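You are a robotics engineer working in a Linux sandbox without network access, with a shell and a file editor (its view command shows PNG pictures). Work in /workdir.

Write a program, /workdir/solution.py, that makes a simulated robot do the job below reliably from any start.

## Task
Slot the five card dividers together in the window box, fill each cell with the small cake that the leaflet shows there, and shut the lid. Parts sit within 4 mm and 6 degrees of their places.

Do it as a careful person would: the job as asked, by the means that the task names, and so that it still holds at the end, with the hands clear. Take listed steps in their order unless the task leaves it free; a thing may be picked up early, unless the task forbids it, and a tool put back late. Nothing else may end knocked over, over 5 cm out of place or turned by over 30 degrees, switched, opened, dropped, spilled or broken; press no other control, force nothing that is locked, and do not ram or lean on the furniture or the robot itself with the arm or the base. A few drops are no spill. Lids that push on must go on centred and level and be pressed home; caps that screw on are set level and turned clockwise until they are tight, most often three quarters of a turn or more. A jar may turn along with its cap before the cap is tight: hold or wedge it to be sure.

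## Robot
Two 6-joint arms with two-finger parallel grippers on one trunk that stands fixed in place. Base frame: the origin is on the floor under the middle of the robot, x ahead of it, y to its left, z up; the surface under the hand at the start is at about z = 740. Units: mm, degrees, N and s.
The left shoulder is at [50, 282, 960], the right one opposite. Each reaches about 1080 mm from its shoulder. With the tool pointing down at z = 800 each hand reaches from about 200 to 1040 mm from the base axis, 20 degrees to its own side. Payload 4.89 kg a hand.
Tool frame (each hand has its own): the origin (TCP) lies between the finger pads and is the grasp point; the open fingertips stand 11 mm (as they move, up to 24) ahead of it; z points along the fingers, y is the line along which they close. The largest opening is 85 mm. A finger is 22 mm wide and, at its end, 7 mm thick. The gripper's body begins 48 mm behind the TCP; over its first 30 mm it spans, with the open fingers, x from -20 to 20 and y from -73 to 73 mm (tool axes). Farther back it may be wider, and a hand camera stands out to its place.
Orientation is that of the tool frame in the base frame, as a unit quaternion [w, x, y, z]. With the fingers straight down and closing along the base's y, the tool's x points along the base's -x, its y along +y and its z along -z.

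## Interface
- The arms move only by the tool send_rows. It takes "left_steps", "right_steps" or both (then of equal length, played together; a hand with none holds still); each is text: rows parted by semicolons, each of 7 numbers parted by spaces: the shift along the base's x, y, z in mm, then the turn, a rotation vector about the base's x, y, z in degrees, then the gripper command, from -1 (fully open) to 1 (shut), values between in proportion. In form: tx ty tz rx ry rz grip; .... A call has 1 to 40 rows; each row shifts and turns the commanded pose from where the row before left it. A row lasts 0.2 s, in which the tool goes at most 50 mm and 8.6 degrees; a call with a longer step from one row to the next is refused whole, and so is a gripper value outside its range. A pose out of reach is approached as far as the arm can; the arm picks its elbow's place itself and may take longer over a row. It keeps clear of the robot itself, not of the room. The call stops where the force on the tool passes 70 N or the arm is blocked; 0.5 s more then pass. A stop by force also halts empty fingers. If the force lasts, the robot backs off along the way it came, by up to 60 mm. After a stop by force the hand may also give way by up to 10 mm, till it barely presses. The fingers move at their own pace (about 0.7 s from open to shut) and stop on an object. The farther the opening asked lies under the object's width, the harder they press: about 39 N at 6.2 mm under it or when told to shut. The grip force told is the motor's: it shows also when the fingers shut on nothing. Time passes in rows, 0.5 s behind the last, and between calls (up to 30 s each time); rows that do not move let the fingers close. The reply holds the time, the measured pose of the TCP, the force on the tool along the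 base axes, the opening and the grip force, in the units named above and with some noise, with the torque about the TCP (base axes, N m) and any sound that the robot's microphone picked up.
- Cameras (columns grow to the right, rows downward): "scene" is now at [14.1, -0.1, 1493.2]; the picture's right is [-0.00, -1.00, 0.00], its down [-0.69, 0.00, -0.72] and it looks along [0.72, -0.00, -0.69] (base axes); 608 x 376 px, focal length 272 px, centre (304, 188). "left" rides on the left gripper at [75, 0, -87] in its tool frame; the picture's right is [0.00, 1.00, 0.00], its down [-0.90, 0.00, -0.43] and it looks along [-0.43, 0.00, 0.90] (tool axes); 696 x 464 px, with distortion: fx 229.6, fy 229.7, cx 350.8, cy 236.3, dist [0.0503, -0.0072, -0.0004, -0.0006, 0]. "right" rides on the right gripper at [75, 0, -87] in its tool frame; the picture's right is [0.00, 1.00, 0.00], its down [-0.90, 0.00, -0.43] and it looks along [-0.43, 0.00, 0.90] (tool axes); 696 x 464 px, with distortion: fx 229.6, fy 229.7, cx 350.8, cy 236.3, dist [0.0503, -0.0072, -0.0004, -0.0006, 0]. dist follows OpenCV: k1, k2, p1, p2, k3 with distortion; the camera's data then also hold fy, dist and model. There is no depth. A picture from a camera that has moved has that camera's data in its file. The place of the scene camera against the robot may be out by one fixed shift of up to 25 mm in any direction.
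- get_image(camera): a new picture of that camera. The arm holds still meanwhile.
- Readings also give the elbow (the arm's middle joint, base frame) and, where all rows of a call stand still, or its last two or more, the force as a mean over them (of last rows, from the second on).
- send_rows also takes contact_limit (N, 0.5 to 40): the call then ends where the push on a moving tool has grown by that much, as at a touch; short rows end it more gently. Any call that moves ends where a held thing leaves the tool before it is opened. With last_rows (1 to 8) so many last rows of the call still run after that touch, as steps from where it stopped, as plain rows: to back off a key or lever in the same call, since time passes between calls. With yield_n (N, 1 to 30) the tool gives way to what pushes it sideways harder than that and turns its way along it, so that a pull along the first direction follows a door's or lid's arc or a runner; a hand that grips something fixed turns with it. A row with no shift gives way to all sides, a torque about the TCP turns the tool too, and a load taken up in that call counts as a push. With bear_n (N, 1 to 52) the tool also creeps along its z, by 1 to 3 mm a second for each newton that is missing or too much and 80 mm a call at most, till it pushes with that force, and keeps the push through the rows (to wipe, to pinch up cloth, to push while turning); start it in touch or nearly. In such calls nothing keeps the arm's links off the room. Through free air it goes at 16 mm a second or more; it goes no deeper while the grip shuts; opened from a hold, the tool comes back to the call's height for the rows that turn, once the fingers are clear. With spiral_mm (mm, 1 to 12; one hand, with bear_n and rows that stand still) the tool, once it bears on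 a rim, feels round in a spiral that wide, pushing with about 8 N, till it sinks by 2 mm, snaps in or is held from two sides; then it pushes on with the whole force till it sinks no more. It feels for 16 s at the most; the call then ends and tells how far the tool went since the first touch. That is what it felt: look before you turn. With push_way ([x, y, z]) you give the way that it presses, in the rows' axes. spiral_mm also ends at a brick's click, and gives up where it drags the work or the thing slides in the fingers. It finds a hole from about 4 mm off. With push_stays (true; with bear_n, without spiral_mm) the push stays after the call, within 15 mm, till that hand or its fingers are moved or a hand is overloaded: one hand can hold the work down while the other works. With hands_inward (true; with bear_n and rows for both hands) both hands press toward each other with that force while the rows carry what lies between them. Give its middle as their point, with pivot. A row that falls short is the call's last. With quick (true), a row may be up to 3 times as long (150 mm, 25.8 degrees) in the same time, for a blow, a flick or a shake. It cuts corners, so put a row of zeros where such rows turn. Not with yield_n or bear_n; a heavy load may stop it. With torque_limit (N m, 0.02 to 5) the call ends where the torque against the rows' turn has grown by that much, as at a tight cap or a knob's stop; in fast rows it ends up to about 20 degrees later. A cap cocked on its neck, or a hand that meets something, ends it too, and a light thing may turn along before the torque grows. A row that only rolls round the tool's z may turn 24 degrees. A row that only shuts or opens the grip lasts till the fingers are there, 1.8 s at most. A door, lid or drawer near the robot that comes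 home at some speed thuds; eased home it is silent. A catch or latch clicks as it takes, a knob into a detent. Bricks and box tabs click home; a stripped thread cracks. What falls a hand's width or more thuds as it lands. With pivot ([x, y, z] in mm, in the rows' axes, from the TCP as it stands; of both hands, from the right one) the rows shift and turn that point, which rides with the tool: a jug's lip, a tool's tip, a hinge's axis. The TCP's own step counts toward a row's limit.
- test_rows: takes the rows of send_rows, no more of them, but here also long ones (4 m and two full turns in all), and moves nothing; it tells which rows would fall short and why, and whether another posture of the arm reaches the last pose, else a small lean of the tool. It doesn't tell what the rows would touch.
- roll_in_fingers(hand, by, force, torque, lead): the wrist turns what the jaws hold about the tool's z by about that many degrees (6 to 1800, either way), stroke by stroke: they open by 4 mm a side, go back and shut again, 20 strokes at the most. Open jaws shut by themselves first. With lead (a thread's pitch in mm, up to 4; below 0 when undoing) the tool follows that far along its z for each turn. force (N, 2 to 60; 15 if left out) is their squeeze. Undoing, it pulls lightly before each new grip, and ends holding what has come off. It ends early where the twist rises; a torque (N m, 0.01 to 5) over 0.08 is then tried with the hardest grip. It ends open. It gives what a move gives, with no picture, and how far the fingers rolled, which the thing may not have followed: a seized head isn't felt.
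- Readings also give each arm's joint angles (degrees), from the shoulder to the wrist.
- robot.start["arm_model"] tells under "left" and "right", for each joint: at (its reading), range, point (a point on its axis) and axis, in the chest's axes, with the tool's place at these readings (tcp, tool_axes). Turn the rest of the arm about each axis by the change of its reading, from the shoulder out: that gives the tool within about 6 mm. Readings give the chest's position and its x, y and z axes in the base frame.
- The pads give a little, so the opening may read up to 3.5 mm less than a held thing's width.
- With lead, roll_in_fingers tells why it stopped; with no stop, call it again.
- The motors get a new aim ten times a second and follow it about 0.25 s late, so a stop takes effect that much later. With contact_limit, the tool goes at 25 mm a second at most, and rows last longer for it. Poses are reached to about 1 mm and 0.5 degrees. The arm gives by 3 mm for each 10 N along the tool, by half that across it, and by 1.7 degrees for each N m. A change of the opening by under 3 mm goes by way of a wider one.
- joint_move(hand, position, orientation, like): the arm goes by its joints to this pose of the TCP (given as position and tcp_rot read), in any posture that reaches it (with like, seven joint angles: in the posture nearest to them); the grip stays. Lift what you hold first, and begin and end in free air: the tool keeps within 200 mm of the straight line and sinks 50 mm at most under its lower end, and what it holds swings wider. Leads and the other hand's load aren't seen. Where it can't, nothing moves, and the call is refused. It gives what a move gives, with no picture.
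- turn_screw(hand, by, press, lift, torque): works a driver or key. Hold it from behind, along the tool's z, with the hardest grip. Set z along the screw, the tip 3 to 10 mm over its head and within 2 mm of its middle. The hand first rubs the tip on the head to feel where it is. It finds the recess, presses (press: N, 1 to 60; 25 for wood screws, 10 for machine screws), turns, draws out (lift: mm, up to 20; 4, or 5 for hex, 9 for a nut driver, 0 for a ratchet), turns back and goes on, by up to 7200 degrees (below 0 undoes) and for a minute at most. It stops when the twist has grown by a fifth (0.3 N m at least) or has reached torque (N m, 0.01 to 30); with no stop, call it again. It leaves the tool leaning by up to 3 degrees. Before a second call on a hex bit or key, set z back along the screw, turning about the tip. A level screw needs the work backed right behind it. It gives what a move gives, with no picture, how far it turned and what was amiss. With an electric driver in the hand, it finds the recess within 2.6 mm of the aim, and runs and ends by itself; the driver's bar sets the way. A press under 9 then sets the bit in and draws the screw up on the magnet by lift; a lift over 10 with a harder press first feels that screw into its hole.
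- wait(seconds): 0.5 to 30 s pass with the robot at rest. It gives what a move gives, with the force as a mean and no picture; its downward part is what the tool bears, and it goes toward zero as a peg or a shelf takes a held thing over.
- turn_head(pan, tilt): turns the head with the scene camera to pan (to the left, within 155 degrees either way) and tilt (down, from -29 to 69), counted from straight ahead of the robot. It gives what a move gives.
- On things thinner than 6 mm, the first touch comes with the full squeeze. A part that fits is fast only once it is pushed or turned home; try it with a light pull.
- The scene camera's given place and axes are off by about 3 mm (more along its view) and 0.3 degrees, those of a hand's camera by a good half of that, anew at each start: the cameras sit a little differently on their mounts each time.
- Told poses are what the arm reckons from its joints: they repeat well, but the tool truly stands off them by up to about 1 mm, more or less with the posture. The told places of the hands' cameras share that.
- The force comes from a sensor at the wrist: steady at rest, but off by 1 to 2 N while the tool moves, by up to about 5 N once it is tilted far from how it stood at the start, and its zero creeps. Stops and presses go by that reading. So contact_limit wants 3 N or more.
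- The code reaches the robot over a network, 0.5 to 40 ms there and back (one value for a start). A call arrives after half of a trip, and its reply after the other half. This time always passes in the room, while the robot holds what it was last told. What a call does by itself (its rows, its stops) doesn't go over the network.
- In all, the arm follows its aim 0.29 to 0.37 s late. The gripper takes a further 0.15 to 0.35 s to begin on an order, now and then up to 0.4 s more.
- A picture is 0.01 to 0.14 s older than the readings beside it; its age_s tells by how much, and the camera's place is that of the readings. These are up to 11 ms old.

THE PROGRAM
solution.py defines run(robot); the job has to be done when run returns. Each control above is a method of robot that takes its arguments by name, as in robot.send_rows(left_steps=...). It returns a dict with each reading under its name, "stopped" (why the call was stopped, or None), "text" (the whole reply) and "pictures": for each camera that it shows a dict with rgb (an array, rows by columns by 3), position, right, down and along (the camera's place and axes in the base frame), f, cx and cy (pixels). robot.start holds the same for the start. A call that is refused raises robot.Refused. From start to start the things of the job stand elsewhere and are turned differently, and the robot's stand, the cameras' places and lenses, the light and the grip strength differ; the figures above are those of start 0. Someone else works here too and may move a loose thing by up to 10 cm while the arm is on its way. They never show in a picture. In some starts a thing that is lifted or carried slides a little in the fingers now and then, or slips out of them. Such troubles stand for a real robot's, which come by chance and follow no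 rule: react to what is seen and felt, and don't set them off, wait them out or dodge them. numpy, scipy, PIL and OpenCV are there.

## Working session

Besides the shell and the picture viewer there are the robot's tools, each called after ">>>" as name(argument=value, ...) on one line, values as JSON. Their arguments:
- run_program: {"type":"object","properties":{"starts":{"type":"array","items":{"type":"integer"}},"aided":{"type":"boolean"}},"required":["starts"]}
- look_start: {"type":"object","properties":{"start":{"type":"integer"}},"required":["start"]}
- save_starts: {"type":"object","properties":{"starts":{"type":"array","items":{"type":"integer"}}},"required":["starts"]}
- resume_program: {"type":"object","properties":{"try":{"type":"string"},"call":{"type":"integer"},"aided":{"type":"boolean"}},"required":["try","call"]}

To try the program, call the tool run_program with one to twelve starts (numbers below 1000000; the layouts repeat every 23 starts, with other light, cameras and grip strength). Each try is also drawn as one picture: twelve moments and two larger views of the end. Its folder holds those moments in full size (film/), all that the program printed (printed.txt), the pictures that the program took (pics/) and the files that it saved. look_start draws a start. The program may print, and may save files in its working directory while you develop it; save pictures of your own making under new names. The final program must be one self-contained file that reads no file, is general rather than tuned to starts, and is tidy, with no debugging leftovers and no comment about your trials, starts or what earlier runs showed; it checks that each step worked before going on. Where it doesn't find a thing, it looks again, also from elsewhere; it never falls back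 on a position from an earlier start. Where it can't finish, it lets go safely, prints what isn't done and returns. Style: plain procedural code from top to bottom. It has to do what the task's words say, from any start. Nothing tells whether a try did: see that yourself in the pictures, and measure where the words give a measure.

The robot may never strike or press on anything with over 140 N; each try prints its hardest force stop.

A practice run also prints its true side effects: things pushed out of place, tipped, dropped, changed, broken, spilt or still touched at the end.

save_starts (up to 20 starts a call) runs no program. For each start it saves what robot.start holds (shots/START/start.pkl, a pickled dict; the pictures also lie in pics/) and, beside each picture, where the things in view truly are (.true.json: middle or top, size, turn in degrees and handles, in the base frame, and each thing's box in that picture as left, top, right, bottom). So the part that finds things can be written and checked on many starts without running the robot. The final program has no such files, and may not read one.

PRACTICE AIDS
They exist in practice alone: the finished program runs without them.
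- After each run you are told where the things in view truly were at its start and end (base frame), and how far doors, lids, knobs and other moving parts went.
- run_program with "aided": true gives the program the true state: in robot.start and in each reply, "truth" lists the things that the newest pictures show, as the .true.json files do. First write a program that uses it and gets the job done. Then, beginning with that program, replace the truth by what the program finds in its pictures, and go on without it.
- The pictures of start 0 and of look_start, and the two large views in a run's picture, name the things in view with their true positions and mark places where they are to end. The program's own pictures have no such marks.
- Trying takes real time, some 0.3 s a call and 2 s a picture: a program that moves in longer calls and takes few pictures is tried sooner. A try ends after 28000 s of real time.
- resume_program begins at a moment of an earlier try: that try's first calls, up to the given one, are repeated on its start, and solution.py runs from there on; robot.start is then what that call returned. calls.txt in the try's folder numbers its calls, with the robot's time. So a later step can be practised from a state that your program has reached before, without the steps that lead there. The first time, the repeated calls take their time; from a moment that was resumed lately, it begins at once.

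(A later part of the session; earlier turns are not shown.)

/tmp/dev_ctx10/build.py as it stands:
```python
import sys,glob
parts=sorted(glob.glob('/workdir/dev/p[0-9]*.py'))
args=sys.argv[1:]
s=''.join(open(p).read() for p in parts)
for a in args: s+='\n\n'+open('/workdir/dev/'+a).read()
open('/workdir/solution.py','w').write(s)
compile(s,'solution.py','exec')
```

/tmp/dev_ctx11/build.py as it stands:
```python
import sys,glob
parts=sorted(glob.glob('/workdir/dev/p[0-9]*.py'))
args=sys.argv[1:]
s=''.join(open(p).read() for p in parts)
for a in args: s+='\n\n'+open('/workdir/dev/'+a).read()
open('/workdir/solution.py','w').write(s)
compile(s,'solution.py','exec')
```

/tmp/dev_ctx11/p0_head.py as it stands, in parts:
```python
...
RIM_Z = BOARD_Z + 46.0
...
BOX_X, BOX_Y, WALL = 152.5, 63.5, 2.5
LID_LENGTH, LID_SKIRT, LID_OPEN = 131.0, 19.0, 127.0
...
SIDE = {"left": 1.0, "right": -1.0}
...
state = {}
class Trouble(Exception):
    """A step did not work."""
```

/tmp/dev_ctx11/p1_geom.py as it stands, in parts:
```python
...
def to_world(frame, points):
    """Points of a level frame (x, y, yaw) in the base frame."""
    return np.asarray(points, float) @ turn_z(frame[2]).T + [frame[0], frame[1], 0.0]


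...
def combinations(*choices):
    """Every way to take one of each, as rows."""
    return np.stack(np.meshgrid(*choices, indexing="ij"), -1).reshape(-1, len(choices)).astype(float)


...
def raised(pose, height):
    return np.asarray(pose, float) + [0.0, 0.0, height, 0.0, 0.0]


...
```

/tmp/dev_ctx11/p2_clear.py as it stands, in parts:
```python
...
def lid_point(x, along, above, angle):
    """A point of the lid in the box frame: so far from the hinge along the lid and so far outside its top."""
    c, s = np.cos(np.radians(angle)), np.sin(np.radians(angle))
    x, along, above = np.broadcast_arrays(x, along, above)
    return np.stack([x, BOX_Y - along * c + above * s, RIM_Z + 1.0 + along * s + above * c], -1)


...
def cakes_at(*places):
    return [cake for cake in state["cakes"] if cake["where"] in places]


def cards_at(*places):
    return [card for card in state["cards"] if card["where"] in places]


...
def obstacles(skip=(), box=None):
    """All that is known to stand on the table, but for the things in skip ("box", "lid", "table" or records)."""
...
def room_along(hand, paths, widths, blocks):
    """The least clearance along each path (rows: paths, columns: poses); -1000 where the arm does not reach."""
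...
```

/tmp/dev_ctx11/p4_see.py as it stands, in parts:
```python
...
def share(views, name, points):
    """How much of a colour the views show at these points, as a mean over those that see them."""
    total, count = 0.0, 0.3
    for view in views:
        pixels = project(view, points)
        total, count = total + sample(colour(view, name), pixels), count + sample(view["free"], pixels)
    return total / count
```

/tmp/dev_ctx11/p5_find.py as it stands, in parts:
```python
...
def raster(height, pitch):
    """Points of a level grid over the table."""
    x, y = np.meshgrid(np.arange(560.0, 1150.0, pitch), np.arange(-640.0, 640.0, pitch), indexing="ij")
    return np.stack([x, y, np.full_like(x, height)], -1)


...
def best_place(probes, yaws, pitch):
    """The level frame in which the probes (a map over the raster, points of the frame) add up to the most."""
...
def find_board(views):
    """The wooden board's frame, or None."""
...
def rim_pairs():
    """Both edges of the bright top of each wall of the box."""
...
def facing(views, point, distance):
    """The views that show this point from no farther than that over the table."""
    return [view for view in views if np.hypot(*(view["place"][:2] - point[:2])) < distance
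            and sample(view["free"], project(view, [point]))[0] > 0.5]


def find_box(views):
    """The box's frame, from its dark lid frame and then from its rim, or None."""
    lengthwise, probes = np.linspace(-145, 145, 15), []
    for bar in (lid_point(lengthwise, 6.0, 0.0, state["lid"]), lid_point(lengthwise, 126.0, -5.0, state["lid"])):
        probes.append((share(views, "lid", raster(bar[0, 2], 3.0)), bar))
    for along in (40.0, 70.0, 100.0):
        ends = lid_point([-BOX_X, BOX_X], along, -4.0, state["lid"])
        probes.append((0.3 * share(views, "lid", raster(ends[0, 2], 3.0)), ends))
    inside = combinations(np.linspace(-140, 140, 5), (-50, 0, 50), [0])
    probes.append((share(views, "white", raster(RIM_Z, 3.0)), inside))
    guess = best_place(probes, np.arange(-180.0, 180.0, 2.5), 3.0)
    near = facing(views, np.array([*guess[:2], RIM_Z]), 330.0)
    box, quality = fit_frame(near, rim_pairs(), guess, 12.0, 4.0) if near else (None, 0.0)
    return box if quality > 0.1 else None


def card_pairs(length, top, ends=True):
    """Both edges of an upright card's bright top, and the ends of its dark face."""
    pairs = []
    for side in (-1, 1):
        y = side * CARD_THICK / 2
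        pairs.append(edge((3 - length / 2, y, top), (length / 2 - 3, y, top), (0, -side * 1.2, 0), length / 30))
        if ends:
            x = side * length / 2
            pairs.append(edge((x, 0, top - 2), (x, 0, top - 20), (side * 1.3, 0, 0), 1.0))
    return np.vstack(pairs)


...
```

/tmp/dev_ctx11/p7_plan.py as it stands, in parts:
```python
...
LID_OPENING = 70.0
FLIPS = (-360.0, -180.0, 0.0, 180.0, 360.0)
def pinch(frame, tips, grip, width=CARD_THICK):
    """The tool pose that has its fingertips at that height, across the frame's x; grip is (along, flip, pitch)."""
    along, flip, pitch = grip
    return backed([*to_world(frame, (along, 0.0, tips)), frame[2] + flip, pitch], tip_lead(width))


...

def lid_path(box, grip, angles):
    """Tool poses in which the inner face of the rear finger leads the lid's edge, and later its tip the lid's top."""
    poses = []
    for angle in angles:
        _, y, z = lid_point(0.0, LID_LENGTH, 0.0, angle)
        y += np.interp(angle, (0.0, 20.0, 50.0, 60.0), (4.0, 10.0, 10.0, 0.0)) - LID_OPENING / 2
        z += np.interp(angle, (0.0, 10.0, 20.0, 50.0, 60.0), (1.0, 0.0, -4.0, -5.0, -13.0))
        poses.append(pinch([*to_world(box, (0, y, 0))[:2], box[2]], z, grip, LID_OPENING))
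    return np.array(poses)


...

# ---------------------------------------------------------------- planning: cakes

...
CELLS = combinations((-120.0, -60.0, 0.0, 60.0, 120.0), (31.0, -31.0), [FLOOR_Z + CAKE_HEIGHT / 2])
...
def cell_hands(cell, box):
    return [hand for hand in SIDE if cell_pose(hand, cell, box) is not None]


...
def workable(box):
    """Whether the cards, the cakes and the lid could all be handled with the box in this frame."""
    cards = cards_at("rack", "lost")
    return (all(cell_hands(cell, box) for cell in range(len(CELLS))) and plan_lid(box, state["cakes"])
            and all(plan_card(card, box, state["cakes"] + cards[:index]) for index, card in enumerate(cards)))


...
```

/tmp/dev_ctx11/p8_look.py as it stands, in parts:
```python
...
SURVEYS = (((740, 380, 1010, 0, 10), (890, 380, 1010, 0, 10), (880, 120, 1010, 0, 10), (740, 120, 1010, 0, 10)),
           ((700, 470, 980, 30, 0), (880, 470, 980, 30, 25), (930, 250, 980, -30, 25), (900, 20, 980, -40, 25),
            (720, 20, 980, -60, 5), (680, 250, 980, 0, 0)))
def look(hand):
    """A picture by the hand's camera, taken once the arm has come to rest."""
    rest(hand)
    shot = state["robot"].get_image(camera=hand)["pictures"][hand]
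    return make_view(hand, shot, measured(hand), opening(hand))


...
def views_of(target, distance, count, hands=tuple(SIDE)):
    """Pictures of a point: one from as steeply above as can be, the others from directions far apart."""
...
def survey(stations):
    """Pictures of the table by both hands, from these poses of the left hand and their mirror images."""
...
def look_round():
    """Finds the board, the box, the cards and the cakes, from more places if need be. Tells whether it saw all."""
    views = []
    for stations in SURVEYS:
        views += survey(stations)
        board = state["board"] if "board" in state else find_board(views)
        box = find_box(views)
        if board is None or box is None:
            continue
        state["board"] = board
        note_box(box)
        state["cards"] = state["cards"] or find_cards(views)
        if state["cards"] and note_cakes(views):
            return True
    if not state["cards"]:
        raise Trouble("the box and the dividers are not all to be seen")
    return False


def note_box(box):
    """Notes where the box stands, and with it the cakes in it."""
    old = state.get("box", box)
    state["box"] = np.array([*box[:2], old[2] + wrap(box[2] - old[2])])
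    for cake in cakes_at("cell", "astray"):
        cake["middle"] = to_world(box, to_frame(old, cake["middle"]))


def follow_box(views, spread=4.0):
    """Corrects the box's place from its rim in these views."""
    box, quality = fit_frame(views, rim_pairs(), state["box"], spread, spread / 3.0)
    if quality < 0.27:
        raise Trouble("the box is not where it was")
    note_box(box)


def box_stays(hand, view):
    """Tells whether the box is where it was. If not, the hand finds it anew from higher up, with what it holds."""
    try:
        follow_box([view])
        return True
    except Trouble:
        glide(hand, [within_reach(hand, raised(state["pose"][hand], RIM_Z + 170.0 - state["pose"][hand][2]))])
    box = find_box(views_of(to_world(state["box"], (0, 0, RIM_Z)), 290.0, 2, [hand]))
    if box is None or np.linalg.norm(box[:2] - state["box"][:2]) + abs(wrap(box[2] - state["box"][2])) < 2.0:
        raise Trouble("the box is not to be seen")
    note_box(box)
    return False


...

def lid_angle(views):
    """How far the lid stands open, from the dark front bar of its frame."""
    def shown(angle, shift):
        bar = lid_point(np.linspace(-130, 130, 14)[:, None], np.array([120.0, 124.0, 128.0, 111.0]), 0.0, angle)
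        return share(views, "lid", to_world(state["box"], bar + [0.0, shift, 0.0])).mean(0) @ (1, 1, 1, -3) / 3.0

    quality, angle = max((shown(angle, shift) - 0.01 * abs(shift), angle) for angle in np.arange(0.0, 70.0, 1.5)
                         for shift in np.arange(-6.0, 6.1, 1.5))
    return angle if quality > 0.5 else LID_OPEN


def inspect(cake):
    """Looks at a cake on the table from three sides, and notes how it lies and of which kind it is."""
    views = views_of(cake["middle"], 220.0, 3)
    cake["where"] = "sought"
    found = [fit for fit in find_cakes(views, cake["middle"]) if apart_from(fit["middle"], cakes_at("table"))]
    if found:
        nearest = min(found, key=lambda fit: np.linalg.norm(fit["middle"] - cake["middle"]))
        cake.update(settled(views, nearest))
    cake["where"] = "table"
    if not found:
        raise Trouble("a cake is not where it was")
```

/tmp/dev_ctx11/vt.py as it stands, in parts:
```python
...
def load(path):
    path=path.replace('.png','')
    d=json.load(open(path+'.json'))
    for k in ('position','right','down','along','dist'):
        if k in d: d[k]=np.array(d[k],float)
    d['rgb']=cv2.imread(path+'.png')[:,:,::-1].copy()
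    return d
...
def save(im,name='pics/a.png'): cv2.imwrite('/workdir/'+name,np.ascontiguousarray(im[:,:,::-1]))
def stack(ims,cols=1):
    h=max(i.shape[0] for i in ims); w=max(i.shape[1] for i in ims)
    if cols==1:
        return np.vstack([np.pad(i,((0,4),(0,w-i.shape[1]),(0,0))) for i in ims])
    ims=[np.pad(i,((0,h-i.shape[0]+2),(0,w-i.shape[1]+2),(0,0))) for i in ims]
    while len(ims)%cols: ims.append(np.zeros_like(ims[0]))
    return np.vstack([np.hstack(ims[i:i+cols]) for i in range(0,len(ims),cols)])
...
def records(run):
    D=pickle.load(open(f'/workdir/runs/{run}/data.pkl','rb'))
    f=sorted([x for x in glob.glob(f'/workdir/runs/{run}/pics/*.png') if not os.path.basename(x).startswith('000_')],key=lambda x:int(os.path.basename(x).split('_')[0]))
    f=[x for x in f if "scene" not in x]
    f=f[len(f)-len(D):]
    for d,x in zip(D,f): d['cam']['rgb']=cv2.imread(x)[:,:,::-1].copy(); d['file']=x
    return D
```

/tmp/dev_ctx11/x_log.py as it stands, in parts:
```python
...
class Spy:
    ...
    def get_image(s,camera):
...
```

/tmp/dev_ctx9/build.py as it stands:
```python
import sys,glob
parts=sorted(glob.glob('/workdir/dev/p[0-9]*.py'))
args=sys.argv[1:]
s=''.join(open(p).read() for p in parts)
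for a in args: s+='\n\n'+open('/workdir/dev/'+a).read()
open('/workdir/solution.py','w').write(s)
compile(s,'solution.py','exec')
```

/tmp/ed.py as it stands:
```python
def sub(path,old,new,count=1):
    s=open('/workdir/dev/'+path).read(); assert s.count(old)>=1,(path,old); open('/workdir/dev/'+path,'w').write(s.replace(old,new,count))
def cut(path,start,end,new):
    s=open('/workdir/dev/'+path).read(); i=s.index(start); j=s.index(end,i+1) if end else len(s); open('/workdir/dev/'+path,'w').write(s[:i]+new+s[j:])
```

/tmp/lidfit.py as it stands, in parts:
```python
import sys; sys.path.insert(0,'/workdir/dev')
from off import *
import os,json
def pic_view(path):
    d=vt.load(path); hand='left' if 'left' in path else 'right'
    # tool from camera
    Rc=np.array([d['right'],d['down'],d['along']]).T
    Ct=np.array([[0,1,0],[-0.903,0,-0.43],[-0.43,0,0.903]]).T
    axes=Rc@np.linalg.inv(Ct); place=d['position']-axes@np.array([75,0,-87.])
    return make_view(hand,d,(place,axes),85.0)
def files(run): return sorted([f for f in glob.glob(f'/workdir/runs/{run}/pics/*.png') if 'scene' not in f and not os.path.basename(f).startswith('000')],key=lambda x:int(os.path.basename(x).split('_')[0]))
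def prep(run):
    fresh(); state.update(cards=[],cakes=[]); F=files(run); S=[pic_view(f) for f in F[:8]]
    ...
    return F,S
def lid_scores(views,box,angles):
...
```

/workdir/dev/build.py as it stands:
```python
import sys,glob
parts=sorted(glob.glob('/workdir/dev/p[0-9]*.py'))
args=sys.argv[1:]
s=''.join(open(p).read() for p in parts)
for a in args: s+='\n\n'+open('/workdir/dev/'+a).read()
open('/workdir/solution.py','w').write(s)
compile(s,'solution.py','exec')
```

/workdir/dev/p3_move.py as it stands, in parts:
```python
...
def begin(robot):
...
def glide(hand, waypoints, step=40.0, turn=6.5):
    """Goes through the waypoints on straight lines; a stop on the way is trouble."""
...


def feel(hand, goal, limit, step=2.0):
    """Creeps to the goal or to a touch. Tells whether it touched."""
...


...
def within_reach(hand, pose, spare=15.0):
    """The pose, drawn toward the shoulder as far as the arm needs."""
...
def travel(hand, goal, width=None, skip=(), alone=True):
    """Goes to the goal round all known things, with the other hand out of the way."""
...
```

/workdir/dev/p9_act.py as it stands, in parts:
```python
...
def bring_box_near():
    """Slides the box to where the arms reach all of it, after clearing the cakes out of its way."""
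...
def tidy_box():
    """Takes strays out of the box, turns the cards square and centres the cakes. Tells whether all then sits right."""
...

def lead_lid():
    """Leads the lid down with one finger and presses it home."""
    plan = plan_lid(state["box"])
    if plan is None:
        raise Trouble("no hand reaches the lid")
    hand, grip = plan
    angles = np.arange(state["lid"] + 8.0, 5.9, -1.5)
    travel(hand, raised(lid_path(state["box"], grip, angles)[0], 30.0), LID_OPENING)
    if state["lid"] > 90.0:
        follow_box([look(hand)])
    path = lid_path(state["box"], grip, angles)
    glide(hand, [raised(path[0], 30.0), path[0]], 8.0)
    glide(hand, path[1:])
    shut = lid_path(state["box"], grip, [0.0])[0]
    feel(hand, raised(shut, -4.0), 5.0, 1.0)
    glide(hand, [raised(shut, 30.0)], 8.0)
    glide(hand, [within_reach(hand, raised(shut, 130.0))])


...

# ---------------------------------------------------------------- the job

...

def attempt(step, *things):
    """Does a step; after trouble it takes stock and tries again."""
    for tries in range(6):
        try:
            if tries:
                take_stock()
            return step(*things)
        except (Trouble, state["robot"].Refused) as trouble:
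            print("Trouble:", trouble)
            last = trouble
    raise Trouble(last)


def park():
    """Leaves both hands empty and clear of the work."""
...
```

```bash
cd /workdir; python3 - <<'E'
exec(open('/tmp/ed.py').read())
sub('p2_clear.py','''    c, s = np.cos(np.radians(angle)), np.sin(np.radians(angle))
    x, along, above = np.broadcast_arrays(x, along, above)
''','''    x, along, above, c, s = np.broadcast_arrays(x, along, above, np.cos(np.radians(angle)), np.sin(np.radians(angle)))
''')
cut('p7_plan.py','def lid_path(','# ---------------------------------------------------------------- planning: cakes','''def lid_path(box, grip, angles, opens):
    """Tool poses that lead the lid through the angles, after one that stands off it.

    The front finger opens it by its skirt. The rear finger shuts it: with its inner face, and later with its tip.
    """
    angles = np.append(angles[0], angles)
    _, ys, zs = lid_point(0.0, LID_LENGTH, -LID_SKIRT * opens, angles).T
    if opens:
        ys, zs = ys + LID_OPENING / 2, zs - np.interp(angles, (20, 40), (2, 10))
    else:
        ys = ys + np.interp(angles, (0, 20, 50, 60, 140, 160), (4, 10, 10, 0, 0, -3)) - LID_OPENING / 2
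        zs = zs + np.interp(angles, (0, 10, 20, 50, 60, 155, 180), (1, 0, -4, -5, -13, -13, 4))
    ys[0] += -18.0 if opens else 18.0
    return np.array([pinch([*to_world(box, (0, y, 0))[:2], box[2]], z, grip, LID_OPENING) for y, z in zip(ys, zs)])


def plan_lid(box, start, goal, skip=()):
    """The hand and the grip with which to lead the lid from one angle to another; None if there are none."""
    grips = combinations((0.0, -50.0, 50.0, -100.0, 100.0), FLIPS, (0.0, -12.0, 12.0, -24.0, 24.0))
    paths = np.array([lid_path(box, grip, np.linspace(start, goal, 6), goal > start) for grip in grips])
    paths = np.concatenate([paths, raised(paths[:, [0, -1]], 30.0)], 1)
    effort, best = 0.3 * abs(grips[:, 2]) + 0.03 * abs(grips[:, 0]) + 0.002 * abs(paths[:, 0, 3]), (-1e3, None)
    for hand in SIDE:
        room = room_along(hand, paths, LID_OPENING, obstacles(("box", "lid", *skip), box))
        scores = np.where(room > 3.0, -effort, -1e3)
        if scores.max() > best[0]:
            best = (scores.max(), (hand, grips[scores.argmax()]))
    return best[1]


''')
sub('p7_plan.py','''    return (all(cell_hands(cell, box) for cell in range(len(CELLS))) and plan_lid(box, state["cakes"])
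''','''    return (all(cell_hands(cell, box) for cell in range(len(CELLS))) and plan_lid(box, LID_OPEN, 0.0, state["cakes"])
''')
cut('p8_look.py','def lid_angle(','def inspect(','''def lid_angle(views):
    """How far the lid stands open: roughly from its dark skirt and front bar, finely from where the window begins."""
    def shown(along, above, weights, angle, shift=0.0):
        points = lid_point(np.linspace(-130, 130, 14)[:, None], along, above, angle) + [0.0, shift, 0.0]
        return share(views, "lid", to_world(state["box"], points)).mean(0) @ weights - 0.03 * abs(shift)

    skirt = (119, 125, 131, 131, 131, 136, 136, 110), (0, 0, 0, -9, -17, 4, -23, 3), (1, 1, 1, 1, 1, -1, -1, -1)
    angles = np.arange(0.0, 186.0, 1.5)
    rough = max(angles, key=lambda angle: shown(*skirt, angle))
    quality, fine = max((shown((120, 124, 128, 111), 0, (1, 1, 1, -3), angle, shift), angle)
                        for angle in angles[abs(angles - rough) < 11.0] for shift in np.arange(-6.0, 6.1, 1.5))
    return fine if quality > 1.5 else rough


def note_lid(views):
    """Notes whether the lid has been knocked from where it rests."""
    angle = lid_angle(views)
    state["lid"] = angle if abs(angle - LID_OPEN) > 15.0 else LID_OPEN


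''')
sub('p8_look.py','''        note_box(box)
        state["cards"] =''','''        note_box(box)
        note_lid(views)
        state["cards"] =''')
sub('p8_look.py','''    box = find_box(views_of(to_world(state["box"], (0, 0, RIM_Z)), 290.0, 2, [hand]))
''','''    views = views_of(to_world(state["box"], (0, 0, RIM_Z)), 290.0, 2, [hand])
    box = find_box(views)
''')
sub('p8_look.py','''    note_box(box)
    return False
''','''    note_box(box)
    note_lid(views)
    if state["lid"] < LID_OPEN:
        raise Trouble("the lid is in the way")
    return False
''')
cut('p9_act.py','def lead_lid(','# ---------------------------------------------------------------- the job','''def lead_lid(goal):
    """Leads the lid to an angle with one finger; to shut it, the finger presses it home."""
    plan, opens = plan_lid(state["box"], state["lid"], goal), goal > state["lid"]
    if plan is None:
        raise Trouble("no hand reaches the lid")
    hand, grip = plan
    angles = np.linspace(max(state["lid"], 6.0), max(goal, 6.0), int(abs(goal - state["lid"]) / 1.5) + 1)
    travel(hand, raised(lid_path(state["box"], grip, angles, opens)[0], 30.0), LID_OPENING)
    if state["lid"] > 90.0:
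        follow_box([look(hand)])
    path = lid_path(state["box"], grip, angles, opens)
    glide(hand, [raised(path[0], 30.0), path[0]], 8.0)
    glide(hand, path[1:], 4.0)
    end, last = lid_path(state["box"], grip, [goal], opens)
    if not goal:
        feel(hand, raised(last, -4.0), 5.0, 1.0)
        end = raised(last, 30.0)
    glide(hand, [end], 8.0)
    glide(hand, [within_reach(hand, raised(end, 100.0 if not goal else 50.0))])
    state["lid"] = goal


def shut_lid():
    for _ in range(3):
        lead_lid(0.0)
        state["lid"] = 60.0
        state["lid"] = lid_angle(views_of(to_world(state["box"], (0, -40.0, RIM_Z)), 270.0, 3))
        if state["lid"] < 2.5:
            return
    raise Trouble("the lid does not shut")


''')
cut('p9_act.py','''    if state["lid"] > 90.0:
        all_seen''','def attempt(','''    if state["lid"] < 90.0 and len(cakes_at("cell")) == len(CELLS):
        return
    all_seen = look_round()
    if state["lid"] != LID_OPEN:
        lead_lid(LID_OPEN)
        all_seen = look_round()
    if not workable(state["box"]):
        bring_box_near()
    if cards_at("box", "lost") or not all_seen:
        tidy_box()


''')
E
cat > dev/x_t10.py <<'E'
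def run(robot):
    np.set_printoptions(suppress=True, precision=1)
    begin(robot)
    def true():
        for cam in ('scene','left','right'):
            T=robot.get_image(camera=cam)['truth']
            t=[t for t in T if 'lid' in t['name']]
            if t: return {k:v for k,v in t[0].items() if k not in ('box','name')}
    look_round(); print('first',state['box'],state['lid'],true())
    for goal in (127.,90.,40.,127.,178.,127.,170.,0.):
        try:
            lead_lid(goal)
            a=lid_angle(views_of(to_world(state["box"], (0, -40.0, RIM_Z)), 270.0, 3))
            V=views_of(to_world(state["box"], (0, 0, RIM_Z)), 290.0, 2)
            b=lid_angle(V); bx=find_box(V); V=survey(SURVEYS[0]); c=lid_angle(V)
            state['lid']=127.; bx2=find_box(V)
            print(goal,a,b,c,state['box'],bx,bx2,true()); state['lid']=a
        except Trouble as e: print(goal,e)
    park()
E
python3 dev/build.py x_t10.py
```

```text
(no output)
```

>>> resume_program(try="047_start199", call=655, aided=true)

```text
start 199: the program crashed; ended at 1074 s after 64 calls; force stops 0; side effects: none; picture: runs/055_start199/film.png
truly, at the start (base frame, mm): window box middle [822.0, 27.0, 775.0], turned 157.0 degrees; long divider middle [788.0, -160.0, 766.0], turned 0.0 degrees; short divider middle [713.0, -198.0, 766.0], turned 0.0 degrees; short divider middle [713.0, -236.0, 766.0], turned 0.0 degrees; short divider middle [713.0, -274.0, 766.0], turned 0.0 degrees; short divider middle [713.0, -312.0, 766.0], turned 0.0 degrees; steamed cake middle [895.0, 415.0, 759.0], turned -116.0 degrees; steamed cake middle [732.0, 411.0, 764.0], turned 170.0 degrees; sesame ball middle [920.0, -373.0, 759.0], turned 130.0 degrees; sesame ball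 middle [1016.0, 351.0, 759.0], turned -99.0 degrees; coconut cake middle [709.0, 341.0, 771.0], turned -4.0 degrees; coconut cake middle [712.0, -393.0, 759.0], turned -171.0 degrees; chocolate cake middle [1024.0, 281.0, 761.0], turned -114.0 degrees; chocolate cake middle [812.0, 414.0, 759.0], turned -24.0 degrees; yam cake middle [852.0, -262.0, 771.0], turned 161.0 degrees; yam cake middle [812.0, -383.0, 759.0], turned -44.0 degrees
truly, at the end (base frame, mm): window box middle [715.0, 41.0, 775.0], turned -87.0 degrees; long divider middle [715.0, 42.0, 769.0], turned -87.0 degrees; short divider middle [710.0, 131.0, 769.0], turned 3.0 degrees; short divider middle [713.0, 72.0, 769.0], turned 4.0 degrees; short divider middle [717.0, 12.0, 769.0], turned 3.0 degrees; short divider middle [721.0, -48.0, 769.0], turned 3.0 degrees; steamed cake middle [739.0, 163.0, 774.0], turned -113.0 degrees; steamed cake middle [678.0, 160.0, 774.0], turned 173.0 degrees; sesame ball middle [742.0, 103.0, 774.0], turned 130.0 degrees; sesame ball middle [680.0, 99.0, 774.0], turned -52.0 degrees; coconut cake middle [747.0, 43.0, 774.0], turned -1.0 degrees; coconut cake middle [685.0, 39.0, 774.0], turned -167.0 degrees; chocolate cake middle [688.0, -22.0, 774.0], turned 173.0 degrees; chocolate cake middle [751.0, -16.0, 774.0], turned -20.0 degrees; yam cake middle [690.0, -81.0, 774.0], turned 165.0 degrees; yam cake middle [754.0, -78.0, 774.0], turned -40.0 degrees
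Traceback (most recent call last):
  File "solution.py", line 2313, in run
    look_round(); print('first',state['box'],state['lid'],true())
    ~~~~~~~~~~^^
  File "solution.py", line 1635, in look_round
    raise Trouble("the box and the dividers are not all to be seen")
<run_path>.Trouble: the box and the dividers are not all to be seen
```

```bash
cd /workdir; python3 - <<'E'
exec(open('/tmp/ed.py').read())
sub('x_t10.py',"    look_round(); print(","    V=survey(SURVEYS[0]); state['board']=find_board(V); note_box(find_box(V)); note_lid(V); print(")
E
python3 dev/build.py x_t10.py
```

```text
(no output)
```

>>> resume_program(try="047_start199", call=655, aided=true)

```text
start 199: the program crashed; ended at 1029 s after 26 calls; force stops 0; side effects: none; picture: runs/056_start199/film.png
truly, at the start (base frame, mm): window box middle [822.0, 27.0, 775.0], turned 157.0 degrees; long divider middle [788.0, -160.0, 766.0], turned 0.0 degrees; short divider middle [713.0, -198.0, 766.0], turned 0.0 degrees; short divider middle [713.0, -236.0, 766.0], turned 0.0 degrees; short divider middle [713.0, -274.0, 766.0], turned 0.0 degrees; short divider middle [713.0, -312.0, 766.0], turned 0.0 degrees; steamed cake middle [895.0, 415.0, 759.0], turned -116.0 degrees; steamed cake middle [732.0, 411.0, 764.0], turned 170.0 degrees; sesame ball middle [920.0, -373.0, 759.0], turned 130.0 degrees; sesame ball middle [1016.0, 351.0, 759.0], turned -99.0 degrees; coconut cake middle [709.0, 341.0, 771.0], turned -4.0 degrees; coconut cake middle [712.0, -393.0, 759.0], turned -171.0 degrees; chocolate cake middle [1024.0, 281.0, 761.0], turned -114.0 degrees; chocolate cake middle [812.0, 414.0, 759.0], turned -24.0 degrees; yam cake middle [852.0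, -262.0, 771.0], turned 161.0 degrees; yam cake middle [812.0, -383.0, 759.0], turned -44.0 degrees
truly, at the end (base frame, mm): window box middle [715.0, 41.0, 775.0], turned -87.0 degrees; long divider middle [715.0, 42.0, 769.0], turned -87.0 degrees; short divider middle [710.0, 131.0, 769.0], turned 3.0 degrees; short divider middle [713.0, 72.0, 769.0], turned 4.0 degrees; short divider middle [717.0, 12.0, 769.0], turned 3.0 degrees; short divider middle [721.0, -48.0, 769.0], turned 3.0 degrees; steamed cake middle [739.0, 163.0, 774.0], turned -113.0 degrees; steamed cake middle [678.0, 160.0, 774.0], turned 173.0 degrees; sesame ball middle [742.0, 103.0, 774.0], turned 130.0 degrees; sesame ball middle [680.0, 99.0, 774.0], turned -52.0 degrees; coconut cake middle [747.0, 43.0, 774.0], turned -1.0 degrees; coconut cake middle [685.0, 39.0, 774.0], turned -167.0 degrees; chocolate cake middle [688.0, -22.0, 774.0], turned 173.0 degrees; chocolate cake middle [751.0, -16.0, 774.0], turned -20.0 degrees; yam cake middle [690.0, -81.0, 774.0], turned 165.0 degrees; yam cake middle [754.0, -78.0, 774.0], turned -40.0 degrees
Traceback (most recent call last):
  File "solution.py", line 2313, in run
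    V=survey(SURVEYS[0]); state['board']=find_board(V); note_box(find_box(V)); note_lid(V); print('first',state['box'],state['lid'],true())
                                                        ~~~~~~~~^^^^^^^^^^^^^
  File "solution.py", line 1642, in note_box
    state["box"] = np.array([*box[:2], old[2] + wrap(box[2] - old[2])])
                              ~~~^^^^
TypeError: 'NoneType' object is not subscriptable
```

```bash
cd /workdir; python3 - <<'E'
exec(open('/tmp/lidfit.py').read())
_ff=fit_frame
def fit_frame(v,p,g,s,t):
    f,q=_ff(v,p,g,s,t); print('   guess',g,'->',f,'q%.2f'%q,len(v),end=''); return f,q
F,S=prep('056_start199')
for a in (127,160,90,50):
    state['lid']=a; t=time.time(); find_box(S); print(' lid',a,'%.1fs'%(time.time()-t))
F,S=prep('047_start199')
g=lambda ns:[pic_view(f) for f in F if int(os.path.basename(f).split('_')[0]) in ns]
for a in (127,160): state['lid']=a; find_box(g((78,82))); print(' stays',a)
for st in range(189,201):
    F,S=prep('047_start%d'%st)
    for a in (127,160): state['lid']=a; find_box(S)
    print()
E
```

```text
 lid 127 0.9s
 lid 160 0.8s
 lid 90 0.7s
 lid 50 1.0s
 stays 127
 stays 160
```

```bash
cd /workdir; python3 - <<'E'
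exec(open('/tmp/lidfit.py').read())
import off
_ff=off.fit_frame
def ff(v,p,g,s,t):
    f,q=_ff(v,p,g,s,t); print('   guess',g,'->',f,'q%.2f'%q,len(v),end=''); return f,q
off.fit_frame=ff
F,S=prep('056_start199')
for a in (127,160,90,50):
    state['lid']=a; t=time.time(); find_box(S); print(' lid',a,'%.1fs'%(time.time()-t))
F,S=prep('047_start199')
g=lambda ns:[pic_view(f) for f in F if int(os.path.basename(f).split('_')[0]) in ns]
for a in (127,160): state['lid']=a; find_box(g((78,82))); print(' stays',a)
for st in range(189,201):
    F,S=prep('047_start%d'%st)
    for a in (127,160): state['lid']=a; find_box(S)
    print()
E
```

```text
   guess [977.   56.   92.5] -> [973.44  53.81  93.42] q0.01 2 lid 127 0.9s
   guess [713.   44.  -87.5] -> [713.96  41.02 -86.7 ] q0.54 2 lid 160 0.8s
   guess [722.   47.  -87.5] -> [713.97  41.02 -86.71] q0.53 2 lid 90 0.8s
   guess [869.   53.  -87.5] -> [862.09  54.39 -86.19] q0.02 4 lid 50 0.9s
   guess [722.   32.  -87.5] -> [717.25  43.81 -88.03] q0.50 2 stays 127
   guess [716.   50.  -87.5] -> [717.29  43.8  -88.03] q0.51 2 stays 160
   guess [896.   80.    2.5] -> [893.51  76.38   1.33] q0.37 5   guess [911.  77.   0.] -> [905.6   76.65   1.33] q0.25 5
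   guess [ 914. -136.  175.] -> [ 915.42 -136.61  175.43] q0.40 4   guess [ 941. -136.  175.] -> [ 939.26 -138.56  175.43] q0.21 4
   guess [917. 140.   5.] -> [912.33 140.89   3.76] q0.25 4   guess [932.  140.    2.5] -> [924.89 141.76   3.86] q0.12 4
   guess [887.  77.  90.] -> [888.7   67.67  89.05] q0.30 5   guess [968.  71.  90.] -> [966.46  68.37  91.8 ] q0.06 3
   guess [866. -25. -90.] -> [865.37 -21.85 -90.12] q0.46 4   guess [872. -31. -90.] -> [865.38 -21.87 -90.13] q0.45 4
   guess [860. -67. -90.] -> [860.84 -63.42 -89.62] q0.45 5   guess [866. -73. -90.] -> [860.85 -63.41 -89.62] q0.44 5
   guess [899. 110. -95.] -> [899.74 110.31 -93.94] q0.39 4   guess [905.  125.  -92.5] -> [900.22 117.23 -93.95] q0.25 4
   guess [863. 128. -90.] -> [865.46 130.39 -90.14] q0.43 5   guess [872. 140. -90.] -> [865.13 130.32 -90.13] q0.43 5
   guess [914.   32.   67.5] -> [911.91  28.54  68.69] q0.25 3   guess [971.  17.  70.] -> [962.34   8.93  68.76] q0.07 2
   guess [938.   20.  127.5] -> [934.1   29.07 127.78] q0.27 3   guess [965.  -10.  127.5] -> [963.61  -8.3  127.83] q0.09 3
   guess [827.   23.  157.5] -> [821.34  26.5  156.79] q0.40 4   guess [833.   20.  157.5] -> [821.34  26.5  156.79] q0.38 4
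   guess [863. -22. -90.] -> [864.91 -20.89 -89.94] q0.41 4   guess [869. -28. -90.] -> [864.91 -20.88 -89.95] q0.40 4
```

```bash
cd /workdir; python3 - <<'E'
exec(open('/tmp/ed.py').read())
cut('p5_find.py','def find_box(','def card_pairs(','''def guess_box(views, angle):
    """The box's frame roughly, from its white inside and from the dark frame of its lid at this angle."""
    lengthwise, probes = np.linspace(-145, 145, 15), []
    for bar in (lid_point(lengthwise, 6.0, 0.0, angle), lid_point(lengthwise, 126.0, -5.0, angle)):
        probes.append((share(views, "lid", raster(bar[0, 2], 3.0)), bar))
    for along in (40.0, 70.0, 100.0):
        ends = lid_point([-BOX_X, BOX_X], along, -4.0, angle)
        probes.append((0.3 * share(views, "lid", raster(ends[0, 2], 3.0)), ends))
    inside = combinations(np.linspace(-140, 140, 5), (-50, 0, 50), [0])
    probes.append((share(views, "white", raster(RIM_Z, 3.0)), inside))
    return best_place(probes, np.arange(-180.0, 180.0, 2.5), 3.0)


def find_box(views):
    """The box's frame from its rim, with the lid as noted or as it may have been knocked; or None."""
    best = (None, 0.1)
    for angle in (state["lid"], 160.0, 95.0, 60.0):
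        guess = guess_box(views, angle)
        near = facing(views, np.array([*guess[:2], RIM_Z]), 330.0)
        if near:
            best = max(best, fit_frame(near, rim_pairs(), guess, 12.0, 4.0), key=lambda fit: fit[1])
        if best[1] > 0.35:
            break
    return best[0]


''')
E
python3 dev/build.py x_t10.py
```

```text
(no output)
```

>>> resume_program(try="047_start199", call=655, aided=true)

```text
start 199: the program ran to its end; ended at 1402 s after 294 calls; force stops 0; side effects: none; picture: runs/057_start199/film.png
truly, at the start (base frame, mm): window box middle [822.0, 27.0, 775.0], turned 157.0 degrees; long divider middle [788.0, -160.0, 766.0], turned 0.0 degrees; short divider middle [713.0, -198.0, 766.0], turned 0.0 degrees; short divider middle [713.0, -236.0, 766.0], turned 0.0 degrees; short divider middle [713.0, -274.0, 766.0], turned 0.0 degrees; short divider middle [713.0, -312.0, 766.0], turned 0.0 degrees; steamed cake middle [895.0, 415.0, 759.0], turned -116.0 degrees; steamed cake middle [732.0, 411.0, 764.0], turned 170.0 degrees; sesame ball middle [920.0, -373.0, 759.0], turned 130.0 degrees; sesame ball middle [1016.0, 351.0, 759.0], turned -99.0 degrees; coconut cake middle [709.0, 341.0, 771.0], turned -4.0 degrees; coconut cake middle [712.0, -393.0, 759.0], turned -171.0 degrees; chocolate cake middle [1024.0, 281.0, 761.0], turned -114.0 degrees; chocolate cake middle [812.0, 414.0, 759.0], turned -24.0 degrees; yam cake middle [852.0, -262.0, 771.0], turned 161.0 degrees; yam cake middle [812.0, -383.0, 759.0], turned -44.0 degrees
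truly, at the end (base frame, mm): window box middle [717.0, 45.0, 775.0], turned -89.0 degrees; long divider middle [717.0, 46.0, 769.0], turned -89.0 degrees; short divider middle [716.0, 135.0, 769.0], turned 0.0 degrees; short divider middle [717.0, 76.0, 769.0], turned 1.0 degrees; short divider middle [718.0, 15.0, 769.0], turned 0.0 degrees; short divider middle [719.0, -45.0, 769.0], turned 1.0 degrees; steamed cake middle [747.0, 166.0, 774.0], turned -115.0 degrees; steamed cake middle [688.0, 165.0, 774.0], turned 170.0 degrees; sesame ball middle [747.0, 106.0, 774.0], turned 127.0 degrees; sesame ball middle [687.0, 104.0, 774.0], turned -55.0 degrees; coconut cake middle [749.0, 45.0, 774.0], turned -4.0 degrees; coconut cake middle [689.0, 44.0, 774.0], turned -169.0 degrees; chocolate cake middle [690.0, -16.0, 774.0], turned 170.0 degrees; chocolate cake middle [751.0, -14.0, 774.0], turned -23.0 degrees; yam cake middle [689.0, -76.0, 774.0], turned 162.0 degrees; yam cake middle [751.0, -76.0, 774.0], turned -43.0 degrees
first [714.9  41.3 -86.7] 159.0 None
127.0 127.5 126.0 127.5 [715.4  39.3 -87. ] [709.8  41.3 -86.7] [708.9  41.8 -86.8] None
90.0 84.0 88.5 84.0 [710.   39.7 -86.8] [709.4  40.9 -86.7] [708.5  41.7 -86.8] None
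40.0 40.5 40.5 42.0 [710.   39.7 -86.8] [708.1  40.8 -86.8] None None
127.0 123.0 127.5 126.0 [710.   39.7 -86.8] [709.8  41.  -86.9] [709.1  41.5 -87. ] None
178.0 157.5 157.5 157.5 [709.6  40.1 -87. ] None [716.4  45.  -89.3] None
127.0 the box is not where it was
170.0 the box is not where it was
0.0 the box is not where it was
```

```bash
cd /workdir; python3 - <<'E'
exec(open('/tmp/ed.py').read())
sub('p7_plan.py','(0, 20, 50, 60, 140, 160), (4, 10, 10, 0, 0, -3))','(0, 20, 50, 60), (4, 10, 10, 0))')
sub('p7_plan.py','(0, 10, 20, 50, 60, 155, 180), (1, 0, -4, -5, -13, -13, 4))','(0, 10, 20, 50, 60), (1, 0, -4, -5, -13))')
sub('p8_look.py','np.arange(0.0, 186.0, 1.5)','np.arange(0.0, 166.0, 1.5)')
cut('x_t10.py',"    for goal in","    park()","""    state['lid']=127.0
    global lid_angle
    la=lid_angle
    def lid_angle(v): a=la(v); print('angle',a); return a
    shut_lid()
""")
E
python3 dev/build.py x_t10.py
```

```text
(no output)
```

>>> resume_program(try="047_start199", call=655, aided=true)

```text
start 199: the program ran to its end; ended at 1130 s after 69 calls; force stops 0; side effects: none; picture: runs/058_start199/film.png
truly, at the start (base frame, mm): window box middle [822.0, 27.0, 775.0], turned 157.0 degrees; long divider middle [788.0, -160.0, 766.0], turned 0.0 degrees; short divider middle [713.0, -198.0, 766.0], turned 0.0 degrees; short divider middle [713.0, -236.0, 766.0], turned 0.0 degrees; short divider middle [713.0, -274.0, 766.0], turned 0.0 degrees; short divider middle [713.0, -312.0, 766.0], turned 0.0 degrees; steamed cake middle [895.0, 415.0, 759.0], turned -116.0 degrees; steamed cake middle [732.0, 411.0, 764.0], turned 170.0 degrees; sesame ball middle [920.0, -373.0, 759.0], turned 130.0 degrees; sesame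 ball middle [1016.0, 351.0, 759.0], turned -99.0 degrees; coconut cake middle [709.0, 341.0, 771.0], turned -4.0 degrees; coconut cake middle [712.0, -393.0, 759.0], turned -171.0 degrees; chocolate cake middle [1024.0, 281.0, 761.0], turned -114.0 degrees; chocolate cake middle [812.0, 414.0, 759.0], turned -24.0 degrees; yam cake middle [852.0, -262.0, 771.0], turned 161.0 degrees; yam cake middle [812.0, -383.0, 759.0], turned -44.0 degrees
truly, at the end (base frame, mm): window box middle [713.0, 41.0, 775.0], turned -86.0 degrees; long divider middle [713.0, 42.0, 769.0], turned -86.0 degrees; short divider middle [707.0, 131.0, 769.0], turned 3.0 degrees; short divider middle [711.0, 72.0, 769.0], turned 4.0 degrees; short divider middle [715.0, 11.0, 769.0], turned 3.0 degrees; short divider middle [719.0, -48.0, 769.0], turned 4.0 degrees; steamed cake middle [736.0, 163.0, 774.0], turned -112.0 degrees; steamed cake middle [675.0, 159.0, 774.0], turned 173.0 degrees; sesame ball middle [740.0, 103.0, 774.0], turned 130.0 degrees; sesame ball middle [677.0, 98.0, 774.0], turned -52.0 degrees; coconut cake middle [745.0, 43.0, 774.0], turned -1.0 degrees; coconut cake middle [683.0, 38.0, 774.0], turned -166.0 degrees; chocolate cake middle [686.0, -22.0, 774.0], turned 173.0 degrees; chocolate cake middle [749.0, -16.0, 774.0], turned -20.0 degrees; yam cake middle [688.0, -81.0, 774.0], turned 165.0 degrees; yam cake middle [752.0, -78.0, 774.0], turned -40.0 degrees
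first [714.8  41.6 -86.7] 159.0 None
angle 160.5
angle 0.0
```

```bash
cd /workdir; cat > dev/ends.py <<'E'
# montage of the last-but-one hand picture of each try of a run
import sys,glob,os
sys.path.insert(0,'/workdir/dev')
from vt import *
ims=[]
for d in sorted(glob.glob('/workdir/runs/%s_*'%sys.argv[1])):
    F=sorted([f for f in glob.glob(d+'/pics/*.png') if 'scene' not in f],key=lambda x:int(os.path.basename(x).split('_')[0]))
    im=load(F[-2])['rgb'][70:290,150:550].copy()
    cv2.putText(im,d.split('start')[1],(4,18),0,0.6,(255,255,0),2); ims.append(im)
save(stack(ims,3))
E
python3 dev/ends.py 047; python3 dev/build.py x_log.py
```

```text
(no output)
```

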